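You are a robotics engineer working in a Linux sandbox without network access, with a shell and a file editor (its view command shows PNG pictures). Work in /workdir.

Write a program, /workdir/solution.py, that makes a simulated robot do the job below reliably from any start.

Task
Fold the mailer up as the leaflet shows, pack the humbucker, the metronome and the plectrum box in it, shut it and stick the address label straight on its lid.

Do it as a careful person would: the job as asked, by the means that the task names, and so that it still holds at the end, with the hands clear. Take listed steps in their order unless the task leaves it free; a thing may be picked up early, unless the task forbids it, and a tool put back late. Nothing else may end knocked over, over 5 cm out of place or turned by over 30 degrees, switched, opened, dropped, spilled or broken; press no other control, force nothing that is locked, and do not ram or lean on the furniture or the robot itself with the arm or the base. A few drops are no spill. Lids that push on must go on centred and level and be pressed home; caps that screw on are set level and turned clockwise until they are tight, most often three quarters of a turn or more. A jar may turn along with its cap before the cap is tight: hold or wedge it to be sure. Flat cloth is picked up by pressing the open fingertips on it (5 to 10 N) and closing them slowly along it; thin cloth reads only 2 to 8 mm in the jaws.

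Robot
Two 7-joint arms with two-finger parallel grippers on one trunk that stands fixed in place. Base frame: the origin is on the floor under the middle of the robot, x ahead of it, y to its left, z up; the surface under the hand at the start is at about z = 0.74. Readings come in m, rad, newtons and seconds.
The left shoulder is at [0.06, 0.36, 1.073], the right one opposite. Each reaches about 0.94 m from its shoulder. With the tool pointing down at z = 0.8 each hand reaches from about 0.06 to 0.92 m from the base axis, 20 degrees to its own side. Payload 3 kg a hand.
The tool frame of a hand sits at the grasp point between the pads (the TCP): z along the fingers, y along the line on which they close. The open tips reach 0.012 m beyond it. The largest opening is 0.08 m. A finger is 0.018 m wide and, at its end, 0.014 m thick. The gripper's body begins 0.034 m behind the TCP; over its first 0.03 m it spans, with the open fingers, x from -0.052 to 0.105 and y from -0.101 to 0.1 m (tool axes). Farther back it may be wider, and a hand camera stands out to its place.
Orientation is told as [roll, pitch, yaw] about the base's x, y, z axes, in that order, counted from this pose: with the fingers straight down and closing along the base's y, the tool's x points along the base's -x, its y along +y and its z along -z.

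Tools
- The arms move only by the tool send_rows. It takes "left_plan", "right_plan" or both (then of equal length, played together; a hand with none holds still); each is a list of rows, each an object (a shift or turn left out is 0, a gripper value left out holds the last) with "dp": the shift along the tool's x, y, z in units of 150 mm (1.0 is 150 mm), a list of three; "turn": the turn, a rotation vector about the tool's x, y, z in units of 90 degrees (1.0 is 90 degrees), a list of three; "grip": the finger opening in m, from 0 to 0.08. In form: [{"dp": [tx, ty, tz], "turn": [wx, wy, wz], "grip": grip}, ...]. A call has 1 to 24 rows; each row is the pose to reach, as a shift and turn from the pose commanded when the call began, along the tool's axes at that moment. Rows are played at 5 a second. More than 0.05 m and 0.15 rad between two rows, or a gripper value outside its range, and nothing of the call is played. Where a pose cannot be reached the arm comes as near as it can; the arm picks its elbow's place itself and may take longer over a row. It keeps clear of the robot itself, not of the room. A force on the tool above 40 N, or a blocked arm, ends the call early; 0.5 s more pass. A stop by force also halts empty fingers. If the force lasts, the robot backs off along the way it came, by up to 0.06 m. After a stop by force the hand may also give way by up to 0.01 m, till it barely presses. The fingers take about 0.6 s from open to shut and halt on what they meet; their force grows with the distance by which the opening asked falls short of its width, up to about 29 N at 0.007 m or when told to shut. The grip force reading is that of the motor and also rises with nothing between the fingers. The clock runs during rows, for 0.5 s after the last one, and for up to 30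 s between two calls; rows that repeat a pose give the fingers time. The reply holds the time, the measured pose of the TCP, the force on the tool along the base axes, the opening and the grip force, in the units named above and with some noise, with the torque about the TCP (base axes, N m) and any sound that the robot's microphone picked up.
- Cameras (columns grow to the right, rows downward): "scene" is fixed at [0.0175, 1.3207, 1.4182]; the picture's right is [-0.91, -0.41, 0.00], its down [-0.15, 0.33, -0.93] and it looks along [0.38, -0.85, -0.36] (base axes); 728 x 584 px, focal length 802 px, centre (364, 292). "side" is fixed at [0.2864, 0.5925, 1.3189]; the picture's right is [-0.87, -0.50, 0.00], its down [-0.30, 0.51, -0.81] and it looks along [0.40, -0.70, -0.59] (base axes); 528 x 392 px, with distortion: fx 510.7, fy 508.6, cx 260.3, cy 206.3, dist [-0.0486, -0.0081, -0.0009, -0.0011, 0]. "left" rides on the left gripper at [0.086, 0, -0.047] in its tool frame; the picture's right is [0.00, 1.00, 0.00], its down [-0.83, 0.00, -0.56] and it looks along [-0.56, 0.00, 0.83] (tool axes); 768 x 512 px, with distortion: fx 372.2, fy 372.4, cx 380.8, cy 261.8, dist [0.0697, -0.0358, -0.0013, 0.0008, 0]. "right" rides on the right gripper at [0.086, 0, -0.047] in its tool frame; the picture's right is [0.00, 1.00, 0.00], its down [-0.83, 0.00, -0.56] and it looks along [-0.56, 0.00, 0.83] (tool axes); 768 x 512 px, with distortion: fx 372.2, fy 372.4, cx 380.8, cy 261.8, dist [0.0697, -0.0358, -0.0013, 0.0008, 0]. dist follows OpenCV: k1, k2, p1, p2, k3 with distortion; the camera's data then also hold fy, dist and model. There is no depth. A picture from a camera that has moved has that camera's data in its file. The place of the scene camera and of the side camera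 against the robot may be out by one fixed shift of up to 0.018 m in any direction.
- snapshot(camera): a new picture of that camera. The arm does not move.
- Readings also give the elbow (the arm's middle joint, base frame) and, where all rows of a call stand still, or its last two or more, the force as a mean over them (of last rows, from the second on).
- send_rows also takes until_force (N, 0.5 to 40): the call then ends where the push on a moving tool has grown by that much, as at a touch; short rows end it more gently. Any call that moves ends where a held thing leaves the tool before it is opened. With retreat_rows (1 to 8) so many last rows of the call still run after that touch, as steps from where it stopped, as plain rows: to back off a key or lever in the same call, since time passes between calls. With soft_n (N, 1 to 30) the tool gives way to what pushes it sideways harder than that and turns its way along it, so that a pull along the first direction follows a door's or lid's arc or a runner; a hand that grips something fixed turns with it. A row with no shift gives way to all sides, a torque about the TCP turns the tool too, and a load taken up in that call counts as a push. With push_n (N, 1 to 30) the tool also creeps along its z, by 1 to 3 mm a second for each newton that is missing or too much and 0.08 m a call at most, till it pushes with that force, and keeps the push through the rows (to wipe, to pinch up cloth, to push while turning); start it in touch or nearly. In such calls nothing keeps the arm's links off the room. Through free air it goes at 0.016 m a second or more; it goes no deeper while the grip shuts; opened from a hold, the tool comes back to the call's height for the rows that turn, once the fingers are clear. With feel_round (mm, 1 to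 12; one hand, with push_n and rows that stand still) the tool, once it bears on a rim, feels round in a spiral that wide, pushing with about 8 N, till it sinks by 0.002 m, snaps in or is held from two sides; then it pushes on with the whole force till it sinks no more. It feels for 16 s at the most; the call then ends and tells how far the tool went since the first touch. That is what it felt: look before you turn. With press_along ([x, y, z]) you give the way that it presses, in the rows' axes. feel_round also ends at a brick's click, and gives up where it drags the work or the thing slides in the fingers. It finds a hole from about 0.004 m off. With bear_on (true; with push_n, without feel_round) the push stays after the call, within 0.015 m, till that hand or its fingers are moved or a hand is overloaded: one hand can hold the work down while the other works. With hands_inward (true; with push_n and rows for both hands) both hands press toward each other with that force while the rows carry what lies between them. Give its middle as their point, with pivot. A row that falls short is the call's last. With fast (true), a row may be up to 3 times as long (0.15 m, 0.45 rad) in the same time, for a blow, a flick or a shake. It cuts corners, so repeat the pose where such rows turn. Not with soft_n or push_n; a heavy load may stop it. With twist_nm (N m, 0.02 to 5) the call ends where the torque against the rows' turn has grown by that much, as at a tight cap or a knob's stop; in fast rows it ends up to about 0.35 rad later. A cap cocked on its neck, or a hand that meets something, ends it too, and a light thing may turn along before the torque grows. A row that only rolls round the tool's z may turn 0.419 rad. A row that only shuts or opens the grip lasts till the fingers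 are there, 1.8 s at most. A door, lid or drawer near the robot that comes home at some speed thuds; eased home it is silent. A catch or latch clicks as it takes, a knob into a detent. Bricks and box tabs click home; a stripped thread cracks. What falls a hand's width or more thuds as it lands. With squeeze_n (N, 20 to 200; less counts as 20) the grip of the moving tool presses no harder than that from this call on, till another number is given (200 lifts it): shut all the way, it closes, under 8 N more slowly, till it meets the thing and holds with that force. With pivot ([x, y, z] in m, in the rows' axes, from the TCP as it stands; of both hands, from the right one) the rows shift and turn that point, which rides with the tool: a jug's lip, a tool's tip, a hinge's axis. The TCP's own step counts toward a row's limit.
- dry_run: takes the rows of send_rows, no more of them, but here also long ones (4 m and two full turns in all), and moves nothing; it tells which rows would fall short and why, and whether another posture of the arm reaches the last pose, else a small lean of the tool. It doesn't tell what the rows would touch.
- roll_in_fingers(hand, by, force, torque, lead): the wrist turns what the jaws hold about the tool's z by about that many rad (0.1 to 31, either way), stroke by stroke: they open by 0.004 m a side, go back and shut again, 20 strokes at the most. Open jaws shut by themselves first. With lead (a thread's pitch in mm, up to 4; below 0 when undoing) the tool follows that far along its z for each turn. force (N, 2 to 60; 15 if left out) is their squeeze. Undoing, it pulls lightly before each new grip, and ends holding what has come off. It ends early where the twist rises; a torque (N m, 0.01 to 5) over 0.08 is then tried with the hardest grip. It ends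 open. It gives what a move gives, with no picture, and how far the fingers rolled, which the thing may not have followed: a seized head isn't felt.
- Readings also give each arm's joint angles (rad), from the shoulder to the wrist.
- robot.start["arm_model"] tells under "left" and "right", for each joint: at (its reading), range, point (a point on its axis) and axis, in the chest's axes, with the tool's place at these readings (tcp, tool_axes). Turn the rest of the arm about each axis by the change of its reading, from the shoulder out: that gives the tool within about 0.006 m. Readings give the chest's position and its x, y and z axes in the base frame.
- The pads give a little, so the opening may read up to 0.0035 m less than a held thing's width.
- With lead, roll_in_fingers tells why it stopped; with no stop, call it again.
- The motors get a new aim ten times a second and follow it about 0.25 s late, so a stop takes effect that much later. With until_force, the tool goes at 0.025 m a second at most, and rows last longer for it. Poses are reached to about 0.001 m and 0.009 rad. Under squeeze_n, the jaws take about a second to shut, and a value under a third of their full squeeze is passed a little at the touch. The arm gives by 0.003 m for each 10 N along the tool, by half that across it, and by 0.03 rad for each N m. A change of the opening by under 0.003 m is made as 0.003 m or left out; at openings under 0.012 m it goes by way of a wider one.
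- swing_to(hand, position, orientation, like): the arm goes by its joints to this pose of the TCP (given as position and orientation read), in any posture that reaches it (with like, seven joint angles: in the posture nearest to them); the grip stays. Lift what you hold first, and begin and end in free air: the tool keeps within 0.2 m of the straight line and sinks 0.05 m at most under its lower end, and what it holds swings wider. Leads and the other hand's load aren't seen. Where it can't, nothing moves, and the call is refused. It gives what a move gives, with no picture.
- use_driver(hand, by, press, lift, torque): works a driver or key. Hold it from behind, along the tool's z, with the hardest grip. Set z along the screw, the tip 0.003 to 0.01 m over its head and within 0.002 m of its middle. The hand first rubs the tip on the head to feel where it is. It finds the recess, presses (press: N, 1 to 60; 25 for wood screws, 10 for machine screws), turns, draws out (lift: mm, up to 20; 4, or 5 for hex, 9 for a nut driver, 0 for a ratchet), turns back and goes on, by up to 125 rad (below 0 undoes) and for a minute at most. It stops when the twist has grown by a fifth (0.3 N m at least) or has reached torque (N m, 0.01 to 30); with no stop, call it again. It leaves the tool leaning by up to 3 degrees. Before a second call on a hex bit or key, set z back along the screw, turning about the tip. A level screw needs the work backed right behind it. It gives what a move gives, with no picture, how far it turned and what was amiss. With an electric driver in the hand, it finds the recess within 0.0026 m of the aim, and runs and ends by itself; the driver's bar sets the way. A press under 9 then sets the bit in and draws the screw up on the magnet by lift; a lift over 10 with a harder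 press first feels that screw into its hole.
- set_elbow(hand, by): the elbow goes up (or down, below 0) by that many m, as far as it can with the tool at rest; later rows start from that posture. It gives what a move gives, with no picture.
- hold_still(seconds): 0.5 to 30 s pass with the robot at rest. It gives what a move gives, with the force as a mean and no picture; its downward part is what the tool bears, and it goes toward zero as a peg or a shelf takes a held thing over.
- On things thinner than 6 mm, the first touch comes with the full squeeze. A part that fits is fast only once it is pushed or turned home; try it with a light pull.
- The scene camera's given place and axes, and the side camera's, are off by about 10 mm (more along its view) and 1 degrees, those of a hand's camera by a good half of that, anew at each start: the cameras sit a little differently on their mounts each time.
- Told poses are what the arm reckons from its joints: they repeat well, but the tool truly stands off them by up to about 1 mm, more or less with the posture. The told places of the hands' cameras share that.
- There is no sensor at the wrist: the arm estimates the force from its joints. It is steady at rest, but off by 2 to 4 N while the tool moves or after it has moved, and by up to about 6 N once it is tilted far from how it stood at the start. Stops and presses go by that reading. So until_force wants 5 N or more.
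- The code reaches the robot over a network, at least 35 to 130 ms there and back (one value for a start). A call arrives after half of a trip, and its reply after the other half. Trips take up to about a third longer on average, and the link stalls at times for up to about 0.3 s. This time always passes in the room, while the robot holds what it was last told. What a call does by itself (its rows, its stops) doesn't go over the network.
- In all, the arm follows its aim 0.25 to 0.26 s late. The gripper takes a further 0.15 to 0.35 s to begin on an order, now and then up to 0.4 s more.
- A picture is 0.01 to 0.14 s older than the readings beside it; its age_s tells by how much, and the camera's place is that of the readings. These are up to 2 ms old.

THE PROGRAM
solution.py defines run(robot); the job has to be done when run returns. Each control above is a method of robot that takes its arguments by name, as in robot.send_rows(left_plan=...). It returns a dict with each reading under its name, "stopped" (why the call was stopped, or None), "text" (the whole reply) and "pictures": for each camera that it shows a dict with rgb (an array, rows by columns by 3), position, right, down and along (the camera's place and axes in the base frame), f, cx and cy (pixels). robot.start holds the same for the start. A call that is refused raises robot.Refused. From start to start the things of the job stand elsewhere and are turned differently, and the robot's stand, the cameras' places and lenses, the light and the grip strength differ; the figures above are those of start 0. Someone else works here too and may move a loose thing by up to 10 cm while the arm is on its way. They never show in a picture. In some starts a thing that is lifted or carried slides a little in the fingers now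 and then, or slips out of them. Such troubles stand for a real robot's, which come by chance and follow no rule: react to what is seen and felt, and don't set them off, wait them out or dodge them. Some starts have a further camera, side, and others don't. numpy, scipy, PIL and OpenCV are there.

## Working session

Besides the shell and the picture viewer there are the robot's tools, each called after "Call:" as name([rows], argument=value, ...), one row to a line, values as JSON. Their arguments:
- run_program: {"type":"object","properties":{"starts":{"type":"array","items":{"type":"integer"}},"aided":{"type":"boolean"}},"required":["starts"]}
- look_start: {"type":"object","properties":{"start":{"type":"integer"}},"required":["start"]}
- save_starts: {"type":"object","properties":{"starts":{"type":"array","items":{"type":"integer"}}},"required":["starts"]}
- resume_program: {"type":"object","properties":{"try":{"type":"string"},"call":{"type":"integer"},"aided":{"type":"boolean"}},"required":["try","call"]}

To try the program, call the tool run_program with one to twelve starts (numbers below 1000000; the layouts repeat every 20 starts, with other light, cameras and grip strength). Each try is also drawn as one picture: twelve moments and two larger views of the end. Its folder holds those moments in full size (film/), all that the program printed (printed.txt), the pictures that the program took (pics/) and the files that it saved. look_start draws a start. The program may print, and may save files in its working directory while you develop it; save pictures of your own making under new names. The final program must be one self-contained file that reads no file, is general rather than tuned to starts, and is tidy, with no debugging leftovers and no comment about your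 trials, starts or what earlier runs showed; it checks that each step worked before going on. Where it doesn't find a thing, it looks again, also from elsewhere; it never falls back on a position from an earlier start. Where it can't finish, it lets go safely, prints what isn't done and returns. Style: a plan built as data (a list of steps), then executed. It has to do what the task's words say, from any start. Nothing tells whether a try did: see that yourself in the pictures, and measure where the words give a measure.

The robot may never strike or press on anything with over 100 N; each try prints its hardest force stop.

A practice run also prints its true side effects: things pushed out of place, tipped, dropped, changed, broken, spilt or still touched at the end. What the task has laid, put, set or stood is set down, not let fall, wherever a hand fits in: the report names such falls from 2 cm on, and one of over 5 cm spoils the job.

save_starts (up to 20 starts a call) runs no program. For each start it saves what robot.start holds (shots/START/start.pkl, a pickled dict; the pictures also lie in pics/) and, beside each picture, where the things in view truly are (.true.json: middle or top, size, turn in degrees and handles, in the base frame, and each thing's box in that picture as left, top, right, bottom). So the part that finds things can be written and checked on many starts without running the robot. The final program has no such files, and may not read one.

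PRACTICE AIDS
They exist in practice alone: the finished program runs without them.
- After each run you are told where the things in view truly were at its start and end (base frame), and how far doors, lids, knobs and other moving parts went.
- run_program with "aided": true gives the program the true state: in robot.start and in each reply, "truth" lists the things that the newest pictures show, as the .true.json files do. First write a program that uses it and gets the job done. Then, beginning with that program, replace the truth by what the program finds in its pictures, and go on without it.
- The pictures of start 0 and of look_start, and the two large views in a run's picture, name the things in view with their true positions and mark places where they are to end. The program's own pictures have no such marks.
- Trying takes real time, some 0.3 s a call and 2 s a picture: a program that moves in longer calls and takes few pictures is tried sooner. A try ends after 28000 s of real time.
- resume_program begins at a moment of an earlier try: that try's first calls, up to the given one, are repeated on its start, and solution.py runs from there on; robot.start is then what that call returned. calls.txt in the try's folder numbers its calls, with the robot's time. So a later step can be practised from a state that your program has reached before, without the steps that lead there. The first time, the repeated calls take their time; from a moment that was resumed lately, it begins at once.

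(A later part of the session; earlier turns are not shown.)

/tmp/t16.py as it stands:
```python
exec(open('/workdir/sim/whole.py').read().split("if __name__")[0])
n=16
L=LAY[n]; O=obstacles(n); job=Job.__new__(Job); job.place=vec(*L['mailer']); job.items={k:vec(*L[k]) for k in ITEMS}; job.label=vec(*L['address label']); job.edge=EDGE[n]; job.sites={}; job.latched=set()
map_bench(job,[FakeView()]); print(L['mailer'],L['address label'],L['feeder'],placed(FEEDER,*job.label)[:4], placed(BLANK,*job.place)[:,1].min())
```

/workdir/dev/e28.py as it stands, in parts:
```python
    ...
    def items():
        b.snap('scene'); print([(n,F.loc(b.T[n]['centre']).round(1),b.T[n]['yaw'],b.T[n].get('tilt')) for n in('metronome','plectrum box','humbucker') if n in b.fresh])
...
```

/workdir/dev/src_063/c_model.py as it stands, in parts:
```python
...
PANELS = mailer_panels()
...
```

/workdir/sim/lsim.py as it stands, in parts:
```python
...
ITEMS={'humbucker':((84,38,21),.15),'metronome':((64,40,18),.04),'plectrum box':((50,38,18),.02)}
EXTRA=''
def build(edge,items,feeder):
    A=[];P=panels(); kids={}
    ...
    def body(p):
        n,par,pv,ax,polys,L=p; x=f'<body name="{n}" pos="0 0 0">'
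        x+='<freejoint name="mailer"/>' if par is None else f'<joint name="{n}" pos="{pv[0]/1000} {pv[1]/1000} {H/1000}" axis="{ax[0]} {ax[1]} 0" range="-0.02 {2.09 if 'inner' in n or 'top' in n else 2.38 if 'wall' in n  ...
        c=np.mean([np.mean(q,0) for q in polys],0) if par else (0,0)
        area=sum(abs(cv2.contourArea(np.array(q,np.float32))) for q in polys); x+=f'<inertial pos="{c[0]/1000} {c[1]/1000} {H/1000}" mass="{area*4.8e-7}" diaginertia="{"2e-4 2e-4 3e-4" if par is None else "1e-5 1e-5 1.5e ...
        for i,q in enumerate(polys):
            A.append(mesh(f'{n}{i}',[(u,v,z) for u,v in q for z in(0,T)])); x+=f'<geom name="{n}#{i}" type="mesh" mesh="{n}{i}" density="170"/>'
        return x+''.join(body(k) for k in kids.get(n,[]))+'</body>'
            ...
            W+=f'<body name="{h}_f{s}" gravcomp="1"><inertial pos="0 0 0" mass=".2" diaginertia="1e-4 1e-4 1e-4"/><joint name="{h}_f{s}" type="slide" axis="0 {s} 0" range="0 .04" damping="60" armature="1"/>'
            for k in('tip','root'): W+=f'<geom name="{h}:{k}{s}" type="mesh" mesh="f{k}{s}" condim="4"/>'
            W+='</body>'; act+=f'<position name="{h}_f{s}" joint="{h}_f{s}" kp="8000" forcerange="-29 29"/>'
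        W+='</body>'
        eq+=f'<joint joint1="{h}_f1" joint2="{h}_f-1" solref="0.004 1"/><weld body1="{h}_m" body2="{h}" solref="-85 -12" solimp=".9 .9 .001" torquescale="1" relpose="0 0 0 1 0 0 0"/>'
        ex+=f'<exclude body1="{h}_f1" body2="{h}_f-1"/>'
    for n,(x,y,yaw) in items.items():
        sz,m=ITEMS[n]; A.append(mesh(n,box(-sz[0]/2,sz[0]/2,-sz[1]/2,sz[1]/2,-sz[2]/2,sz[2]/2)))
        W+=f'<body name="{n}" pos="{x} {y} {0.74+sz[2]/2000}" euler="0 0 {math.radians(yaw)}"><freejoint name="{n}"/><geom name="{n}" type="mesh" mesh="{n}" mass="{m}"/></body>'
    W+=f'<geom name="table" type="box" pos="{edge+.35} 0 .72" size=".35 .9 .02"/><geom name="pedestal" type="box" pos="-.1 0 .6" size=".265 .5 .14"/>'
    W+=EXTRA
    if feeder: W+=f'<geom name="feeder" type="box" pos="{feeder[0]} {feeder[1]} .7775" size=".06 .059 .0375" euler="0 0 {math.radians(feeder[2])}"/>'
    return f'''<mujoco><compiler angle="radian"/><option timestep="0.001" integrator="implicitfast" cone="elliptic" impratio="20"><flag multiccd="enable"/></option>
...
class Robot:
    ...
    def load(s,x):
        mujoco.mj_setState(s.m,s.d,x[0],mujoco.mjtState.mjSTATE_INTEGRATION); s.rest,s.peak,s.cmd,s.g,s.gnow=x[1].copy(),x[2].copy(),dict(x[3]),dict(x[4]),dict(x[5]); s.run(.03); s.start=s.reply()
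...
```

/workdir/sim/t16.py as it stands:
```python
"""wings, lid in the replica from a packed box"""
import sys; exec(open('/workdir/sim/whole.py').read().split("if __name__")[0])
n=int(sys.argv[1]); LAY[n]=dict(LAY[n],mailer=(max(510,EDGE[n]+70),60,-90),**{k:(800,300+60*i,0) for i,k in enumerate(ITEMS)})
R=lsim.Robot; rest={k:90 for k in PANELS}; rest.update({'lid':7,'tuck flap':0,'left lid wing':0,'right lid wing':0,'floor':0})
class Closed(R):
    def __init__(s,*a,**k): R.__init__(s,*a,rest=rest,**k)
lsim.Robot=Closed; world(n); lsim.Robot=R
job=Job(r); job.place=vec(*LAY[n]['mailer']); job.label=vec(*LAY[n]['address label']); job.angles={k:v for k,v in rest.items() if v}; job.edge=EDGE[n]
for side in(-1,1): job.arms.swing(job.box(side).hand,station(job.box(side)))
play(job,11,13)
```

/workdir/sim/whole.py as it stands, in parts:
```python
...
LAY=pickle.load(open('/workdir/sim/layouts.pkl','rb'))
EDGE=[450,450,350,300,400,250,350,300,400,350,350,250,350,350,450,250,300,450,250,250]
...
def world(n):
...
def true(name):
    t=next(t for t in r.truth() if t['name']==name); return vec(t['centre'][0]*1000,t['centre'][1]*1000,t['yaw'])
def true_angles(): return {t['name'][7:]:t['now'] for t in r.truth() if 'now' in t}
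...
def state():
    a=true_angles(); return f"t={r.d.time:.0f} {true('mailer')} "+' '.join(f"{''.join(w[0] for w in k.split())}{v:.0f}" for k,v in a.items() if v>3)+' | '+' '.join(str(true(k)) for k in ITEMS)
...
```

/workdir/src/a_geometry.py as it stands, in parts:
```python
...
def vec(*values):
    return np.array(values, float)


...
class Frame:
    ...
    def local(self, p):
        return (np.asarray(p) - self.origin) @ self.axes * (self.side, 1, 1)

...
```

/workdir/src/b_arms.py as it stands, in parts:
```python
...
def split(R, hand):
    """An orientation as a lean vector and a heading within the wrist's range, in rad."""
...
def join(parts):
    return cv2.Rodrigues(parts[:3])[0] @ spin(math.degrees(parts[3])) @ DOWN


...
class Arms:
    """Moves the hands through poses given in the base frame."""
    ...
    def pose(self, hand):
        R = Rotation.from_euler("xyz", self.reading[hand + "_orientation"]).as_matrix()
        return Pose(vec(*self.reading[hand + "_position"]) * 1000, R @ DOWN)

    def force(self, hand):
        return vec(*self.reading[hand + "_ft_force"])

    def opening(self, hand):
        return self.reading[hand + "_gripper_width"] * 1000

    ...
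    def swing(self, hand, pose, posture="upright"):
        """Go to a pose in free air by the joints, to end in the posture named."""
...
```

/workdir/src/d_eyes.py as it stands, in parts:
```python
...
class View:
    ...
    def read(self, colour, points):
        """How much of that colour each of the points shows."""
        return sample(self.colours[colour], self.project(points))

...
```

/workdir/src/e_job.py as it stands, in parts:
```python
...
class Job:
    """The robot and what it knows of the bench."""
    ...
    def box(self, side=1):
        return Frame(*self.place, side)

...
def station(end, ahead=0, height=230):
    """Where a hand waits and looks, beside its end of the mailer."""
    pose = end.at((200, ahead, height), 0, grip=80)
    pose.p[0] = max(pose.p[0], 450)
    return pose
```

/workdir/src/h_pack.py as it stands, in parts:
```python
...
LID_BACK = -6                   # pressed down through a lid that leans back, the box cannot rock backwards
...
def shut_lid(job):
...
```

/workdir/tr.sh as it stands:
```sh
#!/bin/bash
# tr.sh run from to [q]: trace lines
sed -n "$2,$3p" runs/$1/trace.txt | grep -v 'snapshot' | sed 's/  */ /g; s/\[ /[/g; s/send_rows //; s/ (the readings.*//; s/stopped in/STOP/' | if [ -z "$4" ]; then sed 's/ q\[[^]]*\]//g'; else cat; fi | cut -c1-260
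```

```bash
cd /workdir; python3 - <<'E'
import json,glob
f=glob.glob('shots/1/pics/*scene*.true.json')+glob.glob('shots/1/*scene*.true.json')
d=json.load(open(f[0]))
for t in (d if isinstance(d,list) else d.get('things',d)):
    if 'mailer' in t['name'] and ('lid' in t['name'] or 'back wall' in t['name']): print(t)
E
cut -c1-260 runs/064_start1/printed.txt | head -60
```

```text
{'name': 'mailer right lid wing', 'centre': [0.673, -0.128, 0.741], 'handles': [[0.684, -0.145, 0.741]], 'moves': 'turns', 'axis': [-1.0, 0.03, 0.0], 'pivot': [0.671, -0.109, 0.741], 'now': 0.0, 'shut_open': [90.0, 0.0], 'box': [332, 316, 388, 333]}
resuming ('063_start1', 10) 0.10000000000002274
== 10 pack the humbucker (call 290, t 498)
   mailer [525.6  57.8 -89.5] err [ 0.6 -0.2  0.5] bw88/89 fw93/90 l7/6 lfe90/89 lbe90/89 low90/90 lwt90/87 liw90/92 rfe90/89 rbe90/89 row90/90 rwt90/90 riw90/90 | 
   humb [524.7  58.1   0. ] true [ 526.   58. -180.] metr [531.8  99.2   0.1] true [531. 116.  -4.] plec [526.   16.2  -0. ] true [ 528.    1. -178.] addr [ 657.7 -298.3 -108.6] true [ 647. -330. -109.]
== 11 fold the lid's left wing (call 325, t 543)
   mailer [526.   56.1 -89.1] err [ 0.  -0.9 -0.1] bw89/89 fw93/90 l6/6 lfe90/89 lbe90/89 low90/90 lwt90/87 liw90/92 rfe90/89 rbe90/89 row90/90 rwt90/90 riw90/90 llw84/81 | 
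== 12 fold the lid's right wing (call 352, t 588)
   share 0.71
   mailer [526.4  57.1 -88.8] err [0.4 0.1 0.2] bw90/89 fw93/90 l27/31 lfe90/89 lbe90/89 low90/90 lwt90/87 liw90/92 rfe90/89 rbe90/89 row90/90 rwt90/94 riw90/86 llw84/81 rlw84/78 | 
== 13 shut the lid (call 379, t 634)
   [407] shut_lid: stopped in row 2 (right hand): the force on the tool passed its limit at 40 N (the readings are from after the stop); the commanded pose is now the measured one
Trouble while trying to shut the lid: stopped in row 2 (right hand): the force on the tool passed its limit at 40 N (the readings are from after the stop); the commanded pose is now the measured one
   [408] back_off: stopped in row 1 (right hand): the held thing left the tool; the commanded pose is now the measured one
   [413] back_off: stopped in row 8 (right hand): the arm was blocked (forearm on something outside); the commanded pose is now the measured one
   [417] back_off/swing: stopped (right hand): the arm was blocked (forearm on something outside); the commanded pose is now the measured one
   [419] back_off/swing: stopped in row 2 (right hand): the arm was blocked (forearm on something outside); the commanded pose is now the measured one
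   share 0.04
   share 0.06
   [456] shut_lid: stopped in row 2 (right hand): the force on the tool passed its limit at 45 N (the readings are from after the stop); the commanded pose is now the measured one
Trouble while trying to shut the lid: stopped in row 2 (right hand): the force on the tool passed its limit at 45 N (the readings are from after the stop); the commanded pose is now the measured one
   [460] back_off:  heard: thud, thud, thud
   [461] back_off: stopped in row 8 (right hand): the arm was blocked (forearm on something outside); the commanded pose is now the measured one
   share 0.00
   share 0.00
   share 0.07
   share 0.00
   share 0.00
   share 0.02
   share 0.00
   share 0.00
   share 0.03
   mailer [ 463.6   58.8 -111.9] err [ 126.6   87.8 -118.9] bw90/90 fw93/90 l29/28 lfe90/89 lbe90/89 low90/90 lwt90/95 liw90/85 rfe90/89 rbe90/89 row90/90 rwt90/95 riw90/84 llw84/81 rlw84/64 tf48/97 | 
Giving up: the mailer does not look as it should
Not done: shut the lid, lay the label on the lid, press the label on straight
                                                                                                                                                                                                                                                                    
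```

```bash
cd /workdir; grep -oh -E "\b(l|tf|bw|fw|llw|rlw)-?[0-9]+/-[0-9]+" runs/06*/printed.txt | sort | uniq -c | sort -rn | head -20; ./tr.sh 064_start1 36 92
```

```text
      2 llw100/-8
      1 rlw100/-7
      1 rlw100/-4
      1 llw100/-6
326 fold_wing t=544.2 L p[524. 258.3 981.9] F[0.1 2.4 -0.1] w79.8 R p[520.7 -142.2 982.2] F[0.3 0.1 -1.1] w80.0 
327 swing_to fold_wing/swing t=546.5 L p[523.9 258.3 982.1] F[0.8 1.1 -0.3] w79.8 R p[569.2 23.7 984.9] F[0.3 -1.8 -1.4] w80.0 
328 hold_still fold_wing/swing/wait t=547.5 L p[524.1 258.2 982.1] F[0.8 1. -0.3] w79.8 R p[569.4 23.7 984.5] F[0.5 -2.1 -1.7] w80.0 
329 fold_wing/swing t=548.8 L p[524. 258.3 982.1] F[0.9 1.1 -0.2] w79.8 R p[569.4 23.7 984.5] F[0.5 -2.2 -1.6] w50.0 
330 fold_wing t=550.0 L p[524. 258.5 982. ] F[1.4 0.9 0.3] w79.8 R p[570.6 56.3 922.2] F[-0.1 -1.4 -1.6] w50.0 
331 fold_wing t=551.6 L p[524. 258.3 982.1] F[1. 0.9 0.3] w79.8 R p[576.9 56.4 922.7] F[-1.4 -0.1 -0.2] w2.7 
332 fold_wing t=552.5 L p[523.8 258.3 982.1] F[1.1 0.8 0.3] w79.8 R p[577.6 56.3 922.5] F[-1.5 -0.8 7.4] w2.7 
333 fold_wing t=554.6 L p[523.6 258.3 982.3] F[1.1 0.8 0.3] w79.8 R p[579.2 56.2 921.7] F[-1.3 -0.1 23.5] w2.7 
334 swing_to fold_wing/swing t=557.8 L p[579.6 237.6 916.2] F[-2.1 0.3 1.1] w79.8 R p[579.4 56.1 921.3] F[-1.3 -1.4 23.7] w2.7 
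335 hold_still fold_wing/swing/wait t=558.9 L p[579.8 237.5 915.9] F[-1.5 0.3 1.3] w79.8 R p[579.6 56.1 921.3] F[-1.2 -1.4 23.2] w2.7 
336 fold_wing/swing t=560.1 L p[580. 238.1 915.4] F[-1.8 -0.3 1.1] w0.0 R p[579.6 56. 921.2] F[-1.2 -1.5 23.1] w2.7 
337 fold_wing t=564.7 L p[546.9 130.4 856.9] F[-0.7 3.1 0.4] w0.0 R p[579.6 55.7 920.6] F[-1.2 -1.3 23.1] w2.7 
338 hold_still fold_wing/wait t=571.2 L p[547.3 130.9 857.1] F[-1.3 2. -0.6] w0.0 R p[579.8 55.4 920.5] F[-0.6 -1.4 22.8] w2.7 
339 fold_wing t=573.2 L p[548. 211.5 909.6] F[-0.3 1.2 -0.3] w0.0 R p[580.1 55.4 920.2] F[-1.1 -2.2 23.1] w2.7 
340 swing_to fold_wing/swing t=576.4 L p[524. 257.8 982.8] F[1. -1.5 -0.4] w0.0 R p[580. 55.6 919.9] F[-0.9 -1.6 22.5] w2.7 
341 hold_still fold_wing/swing/wait t=577.5 L p[523.9 257.7 982.5] F[1.2 -1.5 -0.3] w0.0 R p[580. 55.6 919.9] F[-0.8 -1.6 23. ] w2.7 
342 fold_wing/swing t=578.8 L p[523.5 257.5 981.5] F[0.1 -0.7 -0.9] w79.8 R p[580. 55.6 919.9] F[-1.1 -1.7 22.8] w2.7 
343 fold_wing t=579.9 L p[524. 257.7 981.3] F[-0.3 0.2 -0.8] w79.8 R p[576.9 56.2 924.5] F[-1.4 -1.8 -0.5] w29.6 
344 fold_wing t=581.0 L p[524. 257.9 981.2] F[0.1 -0.2 -0.7] w79.8 R p[574.1 24.5 984.1] F[0.5 0. -0.8] w39.7 
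345 swing_to fold_wing/swing t=583.2 L p[524. 257.4 981.6] F[0.4 0.2 -0.8] w79.8 R p[527.6 -142.7 982. ] F[0.6 -0.7 0.4] w39.7 
346 hold_still fold_wing/swing/wait t=584.2 L p[524. 257.5 981.6] F[0.5 0.3 -0.6] w79.8 R p[527.7 -142.2 981.9] F[0.6 -0.7 0.4] w39.7 
347 fold_wing/swing t=585.5 L p[524. 257.5 981.5] F[0.4 0.6 -0.6] w79.8 R p[527.7 -142.2 981.9] F[0.6 -1. 0.3] w79.8 
348 look/views_from/travel t=586.2 L p[526.2 257.9 981.3] F[-0.8 1. -1.3] w79.8 R p[527.6 -142.2 981.9] F[0.7 -0.8 0.4] w79.8 
349 look/views_from/travel t=587.0 L p[526.2 257.9 981.5] F[-0.7 0.7 -1.2] w79.8 R p[525.5 -142.4 982.2] F[0.9 -0.9 1.2] w79.8 
350 hold_still look/views_from/wait t=588.0 L p[526.2 257.8 981.4] F[-0.3 0.8 -1.4] w79.8 R p[525.6 -142.5 982.1] F[1. -0.8 1.3] w79.8 
353 fold_wing t=589.2 L p[526.2 257.9 981.4] F[-0.2 0.7 -1.1] w79.8 R p[529.1 -143.8 981.9] F[-0.1 0.4 0.7] w79.8 
354 swing_to fold_wing/swing t=591.6 L p[569. 91.2 984.2] F[0.9 0.1 1.9] w79.8 R p[529.1 -143.9 982. ] F[-0.6 -0.3 0.9] w79.8 
355 hold_still fold_wing/swing/wait t=592.6 L p[569. 91.2 984.2] F[1.1 0.3 1.6] w79.8 R p[529.1 -143.7 982.1] F[-0.3 -0.2 0.9] w79.8 
356 fold_wing/swing t=593.9 L p[569.1 91.1 984.2] F[0.8 0.6 2.3] w50.0 R p[529.1 -143.7 982.1] F[-0.5 -0.2 1. ] w79.8 
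357 fold_wing t=595.0 L p[570.6 58.9 922.7] F[1. 0.7 1.6] w50.0 R p[528.9 -143.6 982.2] F[-0.8 0.1 0.6] w79.8 
358 fold_wing t=596.5 L p[576.7 58.6 922.2] F[-0.4 0.6 0.3] w2.7 R p[529.1 -143.7 982.1] F[-0.7 -0.1 0.7] w79.8 
359 fold_wing t=597.5 L p[577.3 58.9 922. ] F[-0.7 0.6 6.9] w2.7 R p[528.9 -143.7 982.2] F[-0.8 -0.2 0.4] w79.8 
360 fold_wing t=599.6 L p[580.3 59.1 920.4] F[-0.9 0.3 22.9] w2.7 R p[528.7 -143.8 982.3] F[-0.8 -0.2 0.5] w79.8 
361 swing_to fold_wing/swing t=603.0 L p[580.1 58.9 916.1] F[1.6 0.7 20. ] w2.7 R p[584.9 -122.6 915.9] F[-2.1 -1.9 -0.9] w79.8 
362 hold_still fold_wing/swing/wait t=604.0 L p[580. 58.9 916. ] F[1.7 1.2 22.7] w2.7 R p[584.7 -122.5 916. ] F[-1.9 -1.9 -1.1] w79.8 
363 fold_wing/swing t=605.2 L p[580. 58.8 915.9] F[1.9 1.3 22.5] w2.7 R p[584.7 -122.4 915.2] F[-1.2 -1.7 -1.3] w0.0 
364 fold_wing t=609.9 L p[580.4 59.1 915.1] F[1.6 0.5 23.5] w2.7 R p[550.2 -16.1 856.4] F[-2.2 -1.7 -2.6] w0.0 
365 hold_still fold_wing/wait t=616.5 L p[579.5 59.6 899.5] F[1.9 0. 9.2] w2.7 R p[550.6 -15.9 856.3] F[-2.5 -1.2 -3.1] w0.0 
366 fold_wing t=618.4 L p[578.7 59.3 898.6] F[1.9 -0.3 6.8] w2.7 R p[551.9 -96.9 909.5] F[-1.5 -1. -1.5] w0.0 
367 swing_to fold_wing/swing t=621.9 L p[578.5 59.3 898.3] F[1.7 -1. 6.7] w2.7 R p[529.9 -144.3 982.3] F[-0.9 0.2 0. ] w0.0 
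368 hold_still fold_wing/swing/wait t=622.9 L p[578.5 59.3 898.3] F[1.8 -1.2 6.2] w2.7 R p[529.8 -144.2 982.3] F[-0.7 0.1 0. ] w0.0 
369 fold_wing/swing t=624.2 L p[578.5 59.3 898.2] F[1.7 -1.1 6.3] w2.7 R p[529. -143.6 981.9] F[-1.8 -0.5 0.1] w80.0 
370 fold_wing t=625.3 L p[577.2 58.8 911.9] F[-0.9 -1.4 3.1] w29.8 R p[529. -143.5 981.9] F[-2.1 -0.8 -0.3] w80.0 
371 fold_wing t=626.4 L p[574.5 91.4 983.4] F[-0.4 0.7 1.1] w39.9 R p[529.2 -143.7 981.7] F[-1.6 -0.8 0. ] w80.0 
372 swing_to fold_wing/swing t=628.7 L p[523.2 256.3 982.4] F[0.6 2. -0.6] w39.9 R p[529. -143.4 981.9] F[-0.8 0. 0.9] w80.0 
373 hold_still fold_wing/swing/wait t=629.7 L p[523.3 256. 982.1] F[0.7 1.9 -0.9] w39.9 R p[529.1 -143.5 981.9] F[-0.6 -0.1 1. ] w80.0 
374 fold_wing/swing t=631.0 L p[522.9 255.9 982.2] F[1. 1.1 -0.6] w79.8 R p[529.1 -143.5 981.8] F[-0.7 0.1 1.3] w80.0 
375 look/views_from/travel t=631.7 L p[525.2 256.1 981.9] F[1.3 1.1 0.7] w79.8 R p[529.1 -143.6 981.9] F[-0.9 0.1 0.7] w80.0 
376 look/views_from/travel t=632.5 L p[525.3 256.2 981.8] F[0.7 1. 0.8] w79.8 R p[526.2 -143.4 981.6] F[-0.2 0. 1. ] w80.0 
377 hold_still look/views_from/wait t=633.5 L p[525.3 256.2 981.8] F[0.7 0.9 0.7] w79.8 R p[526.2 -143.5 981.4] F[-0.2 -0.1 1.1] w80.0 
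380 shut_lid t=640.4 L p[521.1 309.9 981.9] F[0.2 1.5 1.6] w79.8 R p[526.2 -143.5 981.4] F[-0.5 0.1 1.2] w80.0 
381 shut_lid t=641.5 L p[520.7 316.9 981.9] F[1.9 1.2 1.7] w79.8 R p[526.2 -143.5 981.4] F[-0.4 -0.2 1.2] w80.0 
382 swing_to shut_lid/swing t=644.2 L p[521.9 298.6 942.4] F[-2.2 1.5 -0.2] w79.8 R p[526. -143.3 981.6] F[0.1 -0.7 0.2] w80.0 
```

```bash
cd /workdir; ls runs/064_start1 | head -20; ls runs/064_start1/pics | head -5; grep -l -E "llw100/-8" runs/06*/printed.txt; grep -h -E "llw100/-8" runs/06*/printed.txt | cut -c1-250; for f in runs/0[0-5]*/printed.txt; do grep -oh -E "\b(l|lid|bw|BW|fw|FW|tf)[ =:]?-[0-9]+" $f | sort | uniq -c | sort -k2 | tr '\n' ' ' | cut -c1-200 | sed "s|^|$f |"; echo; done | grep -v '^$' | head -40
```

```text
calls.txt
film
film.png
pics
printed.txt
solution.py
state10.pkl
state11.pkl
state12.pkl
state13.pkl
trace.txt
332_left.json
332_left.png
346_left.json
346_left.png
362_left.json
runs/063_start1/printed.txt
   mailer [651.7  74.3 -86.6] err [-0.3 -0.7  0.4] bw97/90 fw88/90 l11/43 lfe90/89 lbe90/89 low90/90 lwt90/93 liw90/86 rfe90/89 rbe90/89 row90/90 rwt90/93 riw90/86 llw100/-8 | tf/12
   mailer [654.7  90.4 -84.2] err [ 0.7 -0.6 -0.2] bw92/91 fw89/90 l26/43 lfe90/89 lbe90/89 low90/90 lwt90/93 liw90/86 rfe90/89 rbe90/89 row90/90 rwt90/93 riw90/86 llw100/-8 rlw100/-4 | tf/12
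runs/004_start1/printed.txt       1 BW=-0       1 FW=-0 
runs/006_start1/printed.txt       2 BW=-0 
runs/015_start1/printed.txt       5 FW=-2 
runs/016_start1/printed.txt      14 FW=-2 
runs/017_start1/printed.txt       4 FW=-2 
runs/018_start1/printed.txt       1 FW=-2 
runs/028_start1/printed.txt       1 FW=-2 
```

```bash
cd /workdir; python3 - <<'E'
s=open('sim/lsim.py').read()
s=s.replace('''range="-0.02 {2.09''','''range="{-0.3 if 'lid' in n else -0.02} {2.09''')
s=s.replace('pos="{x} {y} {0.74+sz[2]/2000}"','pos="{x} {y} {0.74+LIFT+sz[2]/2000}"').replace("EXTRA=''\n","EXTRA=''; LIFT=0\n",1)
open('sim/lsim.py','w').write(s)
s=open('sim/t16.py').read()
s=s.replace("**{k:(800,300+60*i,0) for i,k in enumerate(ITEMS)})","**{k:(max(510,EDGE[n]+70)+3,60+dy,0) for k,dy in zip(ITEMS,(0,58,-57))}); lsim.LIFT=.003\nif len(sys.argv)>2: LID_BACK=float(sys.argv[2])")
open('sim/t16.py','w').write(s)
E
(timeout 500 python3 sim/t16.py 15 -6 > /tmp/a.txt 2>&1 &  timeout 500 python3 sim/t16.py 15 -3 > /tmp/b.txt 2>&1; wait); cut -c1-400 /tmp/a.txt /tmp/b.txt
```

```text
== 11 fold the lid's left wing
    True t=33 [507.1  58.5 -88.9] fw90 bw91 l7 lfe90 lbe90 low90 lwt90 liw90 llw83 rfe90 rbe90 row90 rwt90 riw90 | [509.8  58.3   1.3] [508.1 116.2   1.5] [511.2   1.4   1.2]
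    !! watch right:body+tuck flap 11.8
== 12 fold the lid's right wing
    True t=60 [505.1  59.4 -89.8] fw90 bw91 l7 lfe90 lbe90 low90 lwt90 liw90 llw83 rfe90 rbe90 row90 rwt90 riw90 rlw83 | [507.8  59.3   0.4] [507.  117.3   0.6] [508.    2.4   0.1]
    !! watch left:body+tuck flap 12.1
== 13 shut the lid
    False t=219 [510.4  57.2 -88.1] fw90 bw91 l54 tf24 lfe90 lbe90 low90 lwt90 liw90 llw88 rfe90 rbe90 row90 rwt90 riw90 rlw88 | [513.   57.6   2.1] [510.6 115.1   2.3] [514.9   1.7   1.9]
    !! watch right:body+tuck flap 2.8
== 11 fold the lid's left wing
    True t=33 [508.8  60.  -89.7] fw90 bw91 l7 lfe90 lbe90 low90 lwt90 liw90 llw83 rfe90 rbe90 row90 rwt90 riw90 | [511.9  59.9   0.4] [511.5 117.9   0.3] [512.2   2.9   0.3]
    !! watch right:body+tuck flap 11.8
== 12 fold the lid's right wing
    True t=59 [508.3  59.9 -90. ] fw90 bw91 l7 lfe90 lbe90 low90 lwt90 liw90 llw83 rfe90 rbe90 row90 rwt90 riw90 rlw83 | [511.3  59.8   0.1] [511.3 117.9   0. ] [511.3   2.8  -0.1]
    !! watch left:body+tuck flap 13.2
== 13 shut the lid
    False t=218 [513.4  57.7 -88.3] fw90 bw91 l54 tf24 lfe90 lbe90 low90 lwt90 liw90 llw88 rfe90 rbe90 row90 rwt90 riw90 rlw88 | [516.4  58.1   1.7] [514.7 115.7   1.7] [518.1   2.1   1.6]
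    !! watch right:body+tuck flap 7.2
```

```bash
cd /workdir; cat > sim/t17.py <<'E'
"""shut the lid in the replica from a packed box with wings folded"""
import sys; exec(open('/workdir/sim/whole.py').read().split("if __name__")[0])
n=int(sys.argv[1]); X=max(510,EDGE[n]+70); LAY[n]=dict(LAY[n],mailer=(X,60,-90),**{k:(X+3,60+dy,0) for k,dy in zip(ITEMS,(0,58,-57))}); lsim.LIFT=.003
R=lsim.Robot; rest={k:90 for k in PANELS}; rest.update({'lid':float(sys.argv[2]),'tuck flap':0,'left lid wing':83,'right lid wing':83,'floor':0})
class Closed(R):
    def __init__(s,*a,**k): R.__init__(s,*a,rest=rest,**k)
lsim.Robot=Closed; world(n); lsim.Robot=R
job=Job(r); job.place=vec(*LAY[n]['mailer']); job.label=vec(*LAY[n]['address label']); job.angles={k:v for k,v in rest.items() if v}; job.edge=EDGE[n]
for side in(-1,1): job.arms.swing(job.box(side).hand,station(job.box(side)))
_c=Arms.call
def call(s,c,**k):
    out=_c(s,c,**k); a=true_angles(); print(c,[f.lineno for f in traceback.extract_stack() if f.name in('shut_lid','fold_tuck_flap')],f"l{a['lid']:.0f} tf{a['tuck flap']:.0f} w{a['left lid wing']:.0f}",job.box().local(s.pose('right').p),s.force('right'),s.opening('right'),out['stopped'] or '',{'+'.join(k):round(float(v),1) for k,v in r.last.items() if 'right:' in k[0]+k[1]}); return out
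Arms.call=call
shut_lid(job); print(state())
E
timeout 500 python3 sim/t17.py 15 7 2>&1 | cut -c1-260
```

```text
send_rows [1434] l7 tf0 w83 [199.9  -0.  242. ] [0. 0. 0.] 80.0  {}
send_rows [1434] l7 tf0 w83 [199.9  -0.  242. ] [0. 0. 0.] 80.0  {}
swing_to [1435] l7 tf0 w83 [199.9  -0.  242. ] [0. 0. 0.] 80.0  {}
hold_still [1435] l7 tf0 w83 [199.9  -0.  242. ] [0. 0. 0.] 80.0  {}
send_rows [1435] l7 tf0 w83 [199.9  -0.  242. ] [0. 0. 0.] 80.0  {}
send_rows [1436] l7 tf-0 w83 [199.9  -0.  242. ] [0. 0. 0.] 80.0  {}
send_rows [1436] l7 tf0 w83 [199.9  -0.  242. ] [0. 0. 0.] 80.0  {}
send_rows [1436] l7 tf0 w83 [199.9  -0.  242. ] [0. 0. 0.] 80.0  {}
send_rows [1438, 1409] l7 tf0 w83 [ -0.2  37.3 166.9] [0. 0. 0.] 50.0  {}
send_rows [1438, 1410] l7 tf-0 w83 [ -0.1  37.  169. ] [ 0.1  0.5 -0.5] 2.4  {'right:tip1+tuck flap': 7.4, 'right:tip-1+tuck flap': 7.4}
send_rows [1438, 1411] l14 tf48 w83 [ -0.1  22.6 159.6] [-2.4 -1.   8.7] 2.3  {'right:tip1+tuck flap': 10.1, 'right:tip-1+tuck flap': 11.1}
hold_still [1438, 1412] l14 tf48 w83 [ -0.1  22.7 159.6] [-2.4 -1.6 10.4] 2.3  {'right:tip1+tuck flap': 10.0, 'right:tip-1+tuck flap': 10.2}
send_rows [1438, 1413] l7 tf24 w83 [  0.   40.2 166.3] [-0.2 -0.4  3. ] 2.4  {'right:tip1+tuck flap': 10.3, 'right:tip-1+tuck flap': 9.9}
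send_rows [1438, 1414] l7 tf24 w83 [ -0.1   9.8 219.4] [0. 0. 0.] 30.0  {'right:tip1+tuck flap': 0.0, 'right:body+tuck flap': 0.2}
send_rows [1438, 1415] l7 tf24 w83 [ -0.1  27.9 223. ] [0. 0. 0.] -1.2  {}
send_rows [1438, 1416] l7 tf24 w83 [ -0.1  27.8 203.8] [0.  0.  0.1] -1.2  {'right:tip1+tuck flap': 0.0}
send_rows [1438, 1418] l13 tf30 w83 [ -0.1  13.6 193.2] [ 0.2 -0.   1.5] -1.2  {'right:tip1+tuck flap': 0.6}
send_rows [1438, 1418] l29 tf30 w87 [ -0.1   4.  161.4] [-0.7 -0.   4.7] -1.2  {'right:tip1+tuck flap': 3.2}
send_rows [1438, 1419] l12 tf24 w83 [ -0.1  25.9 212.8] [0. 0. 0.] 58.2  {'right:tip1+tuck flap': 1.8}
send_rows [1439] l12 tf24 w83 [ -0.1  25.6 156.5] [0. 0. 0.] 80.0  {}
send_rows [1440] l51 tf24 w88 [ -0.1 -48.  138.3] [1.2 0.5 2.2] 80.0  {'right:body+tuck flap': 0.1, 'lid+right:tip-1': 1.4}
send_rows [1441] l51 tf24 w88 [ -0.2 -30.3 130.1] [1.7 0.6 1.8] 42.1  {'lid+right:tip-1': 1.6}
send_rows [1443] l56 tf37 w88 [ -0.  -37.  121.4] [-3.5  0.   3.9] 40.099999999999994  {'lid+right:tip-1': 1.5, 'right:tip1+tuck flap': 2.1}
send_rows [1443] l63 tf35 w88 [ -0.  -31.1 113.8] [-3.7  0.   3.4] 44.900000000000006  {'right:tip1+tuck flap': 2.6}
send_rows [1443] l69 tf32 w88 [ -0.  -25.5 106.9] [-4.1 -0.   3.4] 44.6  {'right:tip1+tuck flap': 3.8}
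send_rows [1443] l75 tf26 w88 [ -0.  -22.  101.5] [-4.1 -0.   3.4] 39.699999999999996  {'right:tip1+tuck flap': 2.5}
send_rows [1443] l80 tf26 w88 [ -0.  -25.7  94.9] [-3.4 -0.1  2.9] 39.6  {'right:tip1+tuck flap': 2.0}
send_rows [1443] l86 tf26 w87 [ -0.  -29.3  86.7] [-2.6 -0.1  2.4] 39.9  {'right:tip1+tuck flap': 1.9}
send_rows [1443] l87 tf26 w87 [ -0.  -31.7  84.1] [1.8 0.4 9.2] 37.5  {'right:tip1+tuck flap': 6.6}
send_rows [1443] l87 tf28 w87 [ -0.1 -34.1  80.5] [2.1 0.2 9.8] 34.4  {'right:tip1+tuck flap': 6.4}
send_rows [1443] l87 tf26 w87 [ -0.1 -37.1  77.3] [1.7 0.1 6.6] 34.4  {'right:tip1+tuck flap': 5.3}
send_rows [1443] l87 tf25 w87 [ -0.  -39.5  74.9] [0.6 0.  2.1] 34.3  {'right:tip1+tuck flap': 2.1}
send_rows [1445] l81 tf25 w88 [ -0.  -51.9  75.2] [2.2 0.1 2.1] 60.3  {'right:tip1+tuck flap': 2.1, 'lid+right:tip-1': 1.6}
send_rows [1445] l86 tf24 w87 [ -0.  -54.   71.1] [0. 0. 0.] 60.3  {'lid+right:tip-1': 1.9, 'right:tip1+tuck flap': 0.1}
send_rows [1445] l88 tf22 w87 [ -0.1 -56.9  68.7] [5.7 0.3 7.4] 60.8  {'lid+right:tip-1': 4.6}
hold_still [1446] l88 tf22 w87 [ -0.1 -57.1  68.8] [5.  0.2 6.4] 60.6  {'lid+right:tip-1': 6.6}
send_rows [1447] l54 tf24 w88 [ -0.  -58.4 142.5] [0. 0. 0.] 60.0  {'lid+right:tip-1': 3.4, 'right:tip1+tuck flap': 0.7}
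send_rows [1448] l54 tf24 w88 [ -0.  -58.4 142. ] [0. 0. 0.] 60.0  {}
hold_still [1448] l54 tf24 w88 [ -0.  -58.4 142. ] [0. 0. 0.] 60.0  {}
send_rows [1448] l54 tf24 w88 [ -0.  -58.4 142. ] [0. 0. 0.] 60.0  {}
send_rows [1449] l54 tf24 w88 [ -0.  -58.4 142. ] [0. 0. 0.] 60.0  {}
swing_to [1450] l54 tf24 w88 [ -0.  -58.4 142. ] [0. 0. 0.] 60.0  {}
hold_still [1450] l54 tf24 w88 [ -0.  -58.4 142. ] [0. 0. 0.] 60.0  {}
send_rows [1450] l54 tf24 w88 [ -0.  -58.4 142. ] [0. 0. 0.] 60.0  {}
t=54 [510.1  60.  -90. ] fw90 bw91 l54 tf24 lfe90 lbe90 low90 lwt90 liw90 llw88 rfe90 rbe90 row90 rwt90 riw90 rlw88 | [513.1  60.1   0. ] [513.1 118.    0. ] [513.2   3.2   0. ]
```

```bash
cd /workdir; grep -n "def fold_tuck_flap" -A22 dev/src_063/h_pack.py; grep -n -i "def .*tuck\|def .*lid\|def .*shut\|def .*wing" dev/steps.py dev/base.py dev/e3[0-7]*.py
```

```text
99:def fold_tuck_flap(arms, box):
100-    """Turn the flap forward in a pinch, then press its edge down."""
101-    def on_edge(tuck, up):
102-        return fork(box, on_tuck(1, tuck, 46) + (0, HINGE + up + 14 * max(0, math.tan(math.radians(tuck - 90)))), 0, 0)
103-
104-    arms.go("right", fork(box, (0, 260), 0, 50, u=190), fork(box, (42, 240), 0, 50), fork(box, (45, 158), 0, 50), step=45)
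105-    arms.go("right", *[fork(box, (51, 158), 0, 0)] * 5)
106-    arms.go("right", *[fork(box, on_tuck(min(a / 2, 9), a, 2) - (0, 2.5), a + min(a / 2, 9), 0) for a in np.linspace(0, 51, 8)])
107-    arms.wait(2)
108-    arms.go("right", *[fork(box, on_tuck(lid, a, 2) - (0, 1), a + lid, 0) for a, lid in ((38, 6), (26, 2.5))])
109-    arms.go("right", *[fork(box, on_tuck(2, 28, 4), 30, 30)] * 3, fork(box, on_tuck(2, 28, 62), 30, 30))
110-    arms.go("right", on_edge(27, 15), on_edge(27, 15))
111-    arms.go("right", on_edge(27, -4), step=4)
112-    for angles in (np.linspace(27, 50, 7), np.linspace(50, 100, 7)):
113-        arms.go("right", *[on_edge(a, -np.interp(a, (27, 90), (5, 1))) for a in angles[1:]])
114-    arms.go("right", on_edge(80, 0), on_edge(60, 0), on_edge(50, 10), fork(box, (66, 200), 0, 80, 1))
115-
116-
117-# Tucking in: the angles of lid and flap, the fingertips' places on flap and lid, and the rear one's gap.
118-TUCKING = [(52, 56, 29, 86, 0), (52, 80, 29, 76, 3), (53, 100, 29, 68, 4), (55, 118, 29, 64, 4),
119-           (60, 118, 29, 64, 4), (66, 117, 29, 64, 4), (70, 115, 28, 66, 3), (73, 110, 25, 68, 0),
120-           (77, 100, 20, 70, 0), (80, 85, 15, 72, 0)]
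121-
dev/steps.py:72:def slide(b,S,F2):
dev/steps.py:92:def lid_at(S,pt): return S.at(pt,-80,55,10,y=-40,g=80)
dev/steps.py:93:def lid_pose(S,a,u=64,r=170): return lid_at(S,(u,*(V(51.5,1.4)+r*cs(a)+13*cs(a-90))))
dev/steps.py:146:def tuck_hold(S,v=50,g=None,back=0,down=0):
dev/steps.py:148:def hold_tuck(b,S):
dev/steps.py:152:def free_tuck(b,S):
dev/steps.py:155:def wing_pose(S,a,gap=0,d=33,h=57):
dev/steps.py:159:def fold_wing(b,S,top=152,dwell=6,draw=None):
dev/steps.py:166:def lid_point(lam,r,out=0):
dev/steps.py:173:def on_tuck(T,s,out=0,lam=4): return lid_point(lam,99.7)+s*cs(90+T+lam)+out*cs(T+lam)
dev/steps.py:174:def fold_tuck(b,S,draw=None):
dev/steps.py:185:def shut(b,S,draw=None,top=100,over=118):
dev/steps.py:187:    def tips(T,up=0): return fork(S,on_tuck(T,46,0,1)+(0,1.4+up+14*max(0,math.tan(d2r(T-90)))),0,0)
dev/base.py:37:    def swing(s,h,p,R,g=None,fam=None):
```

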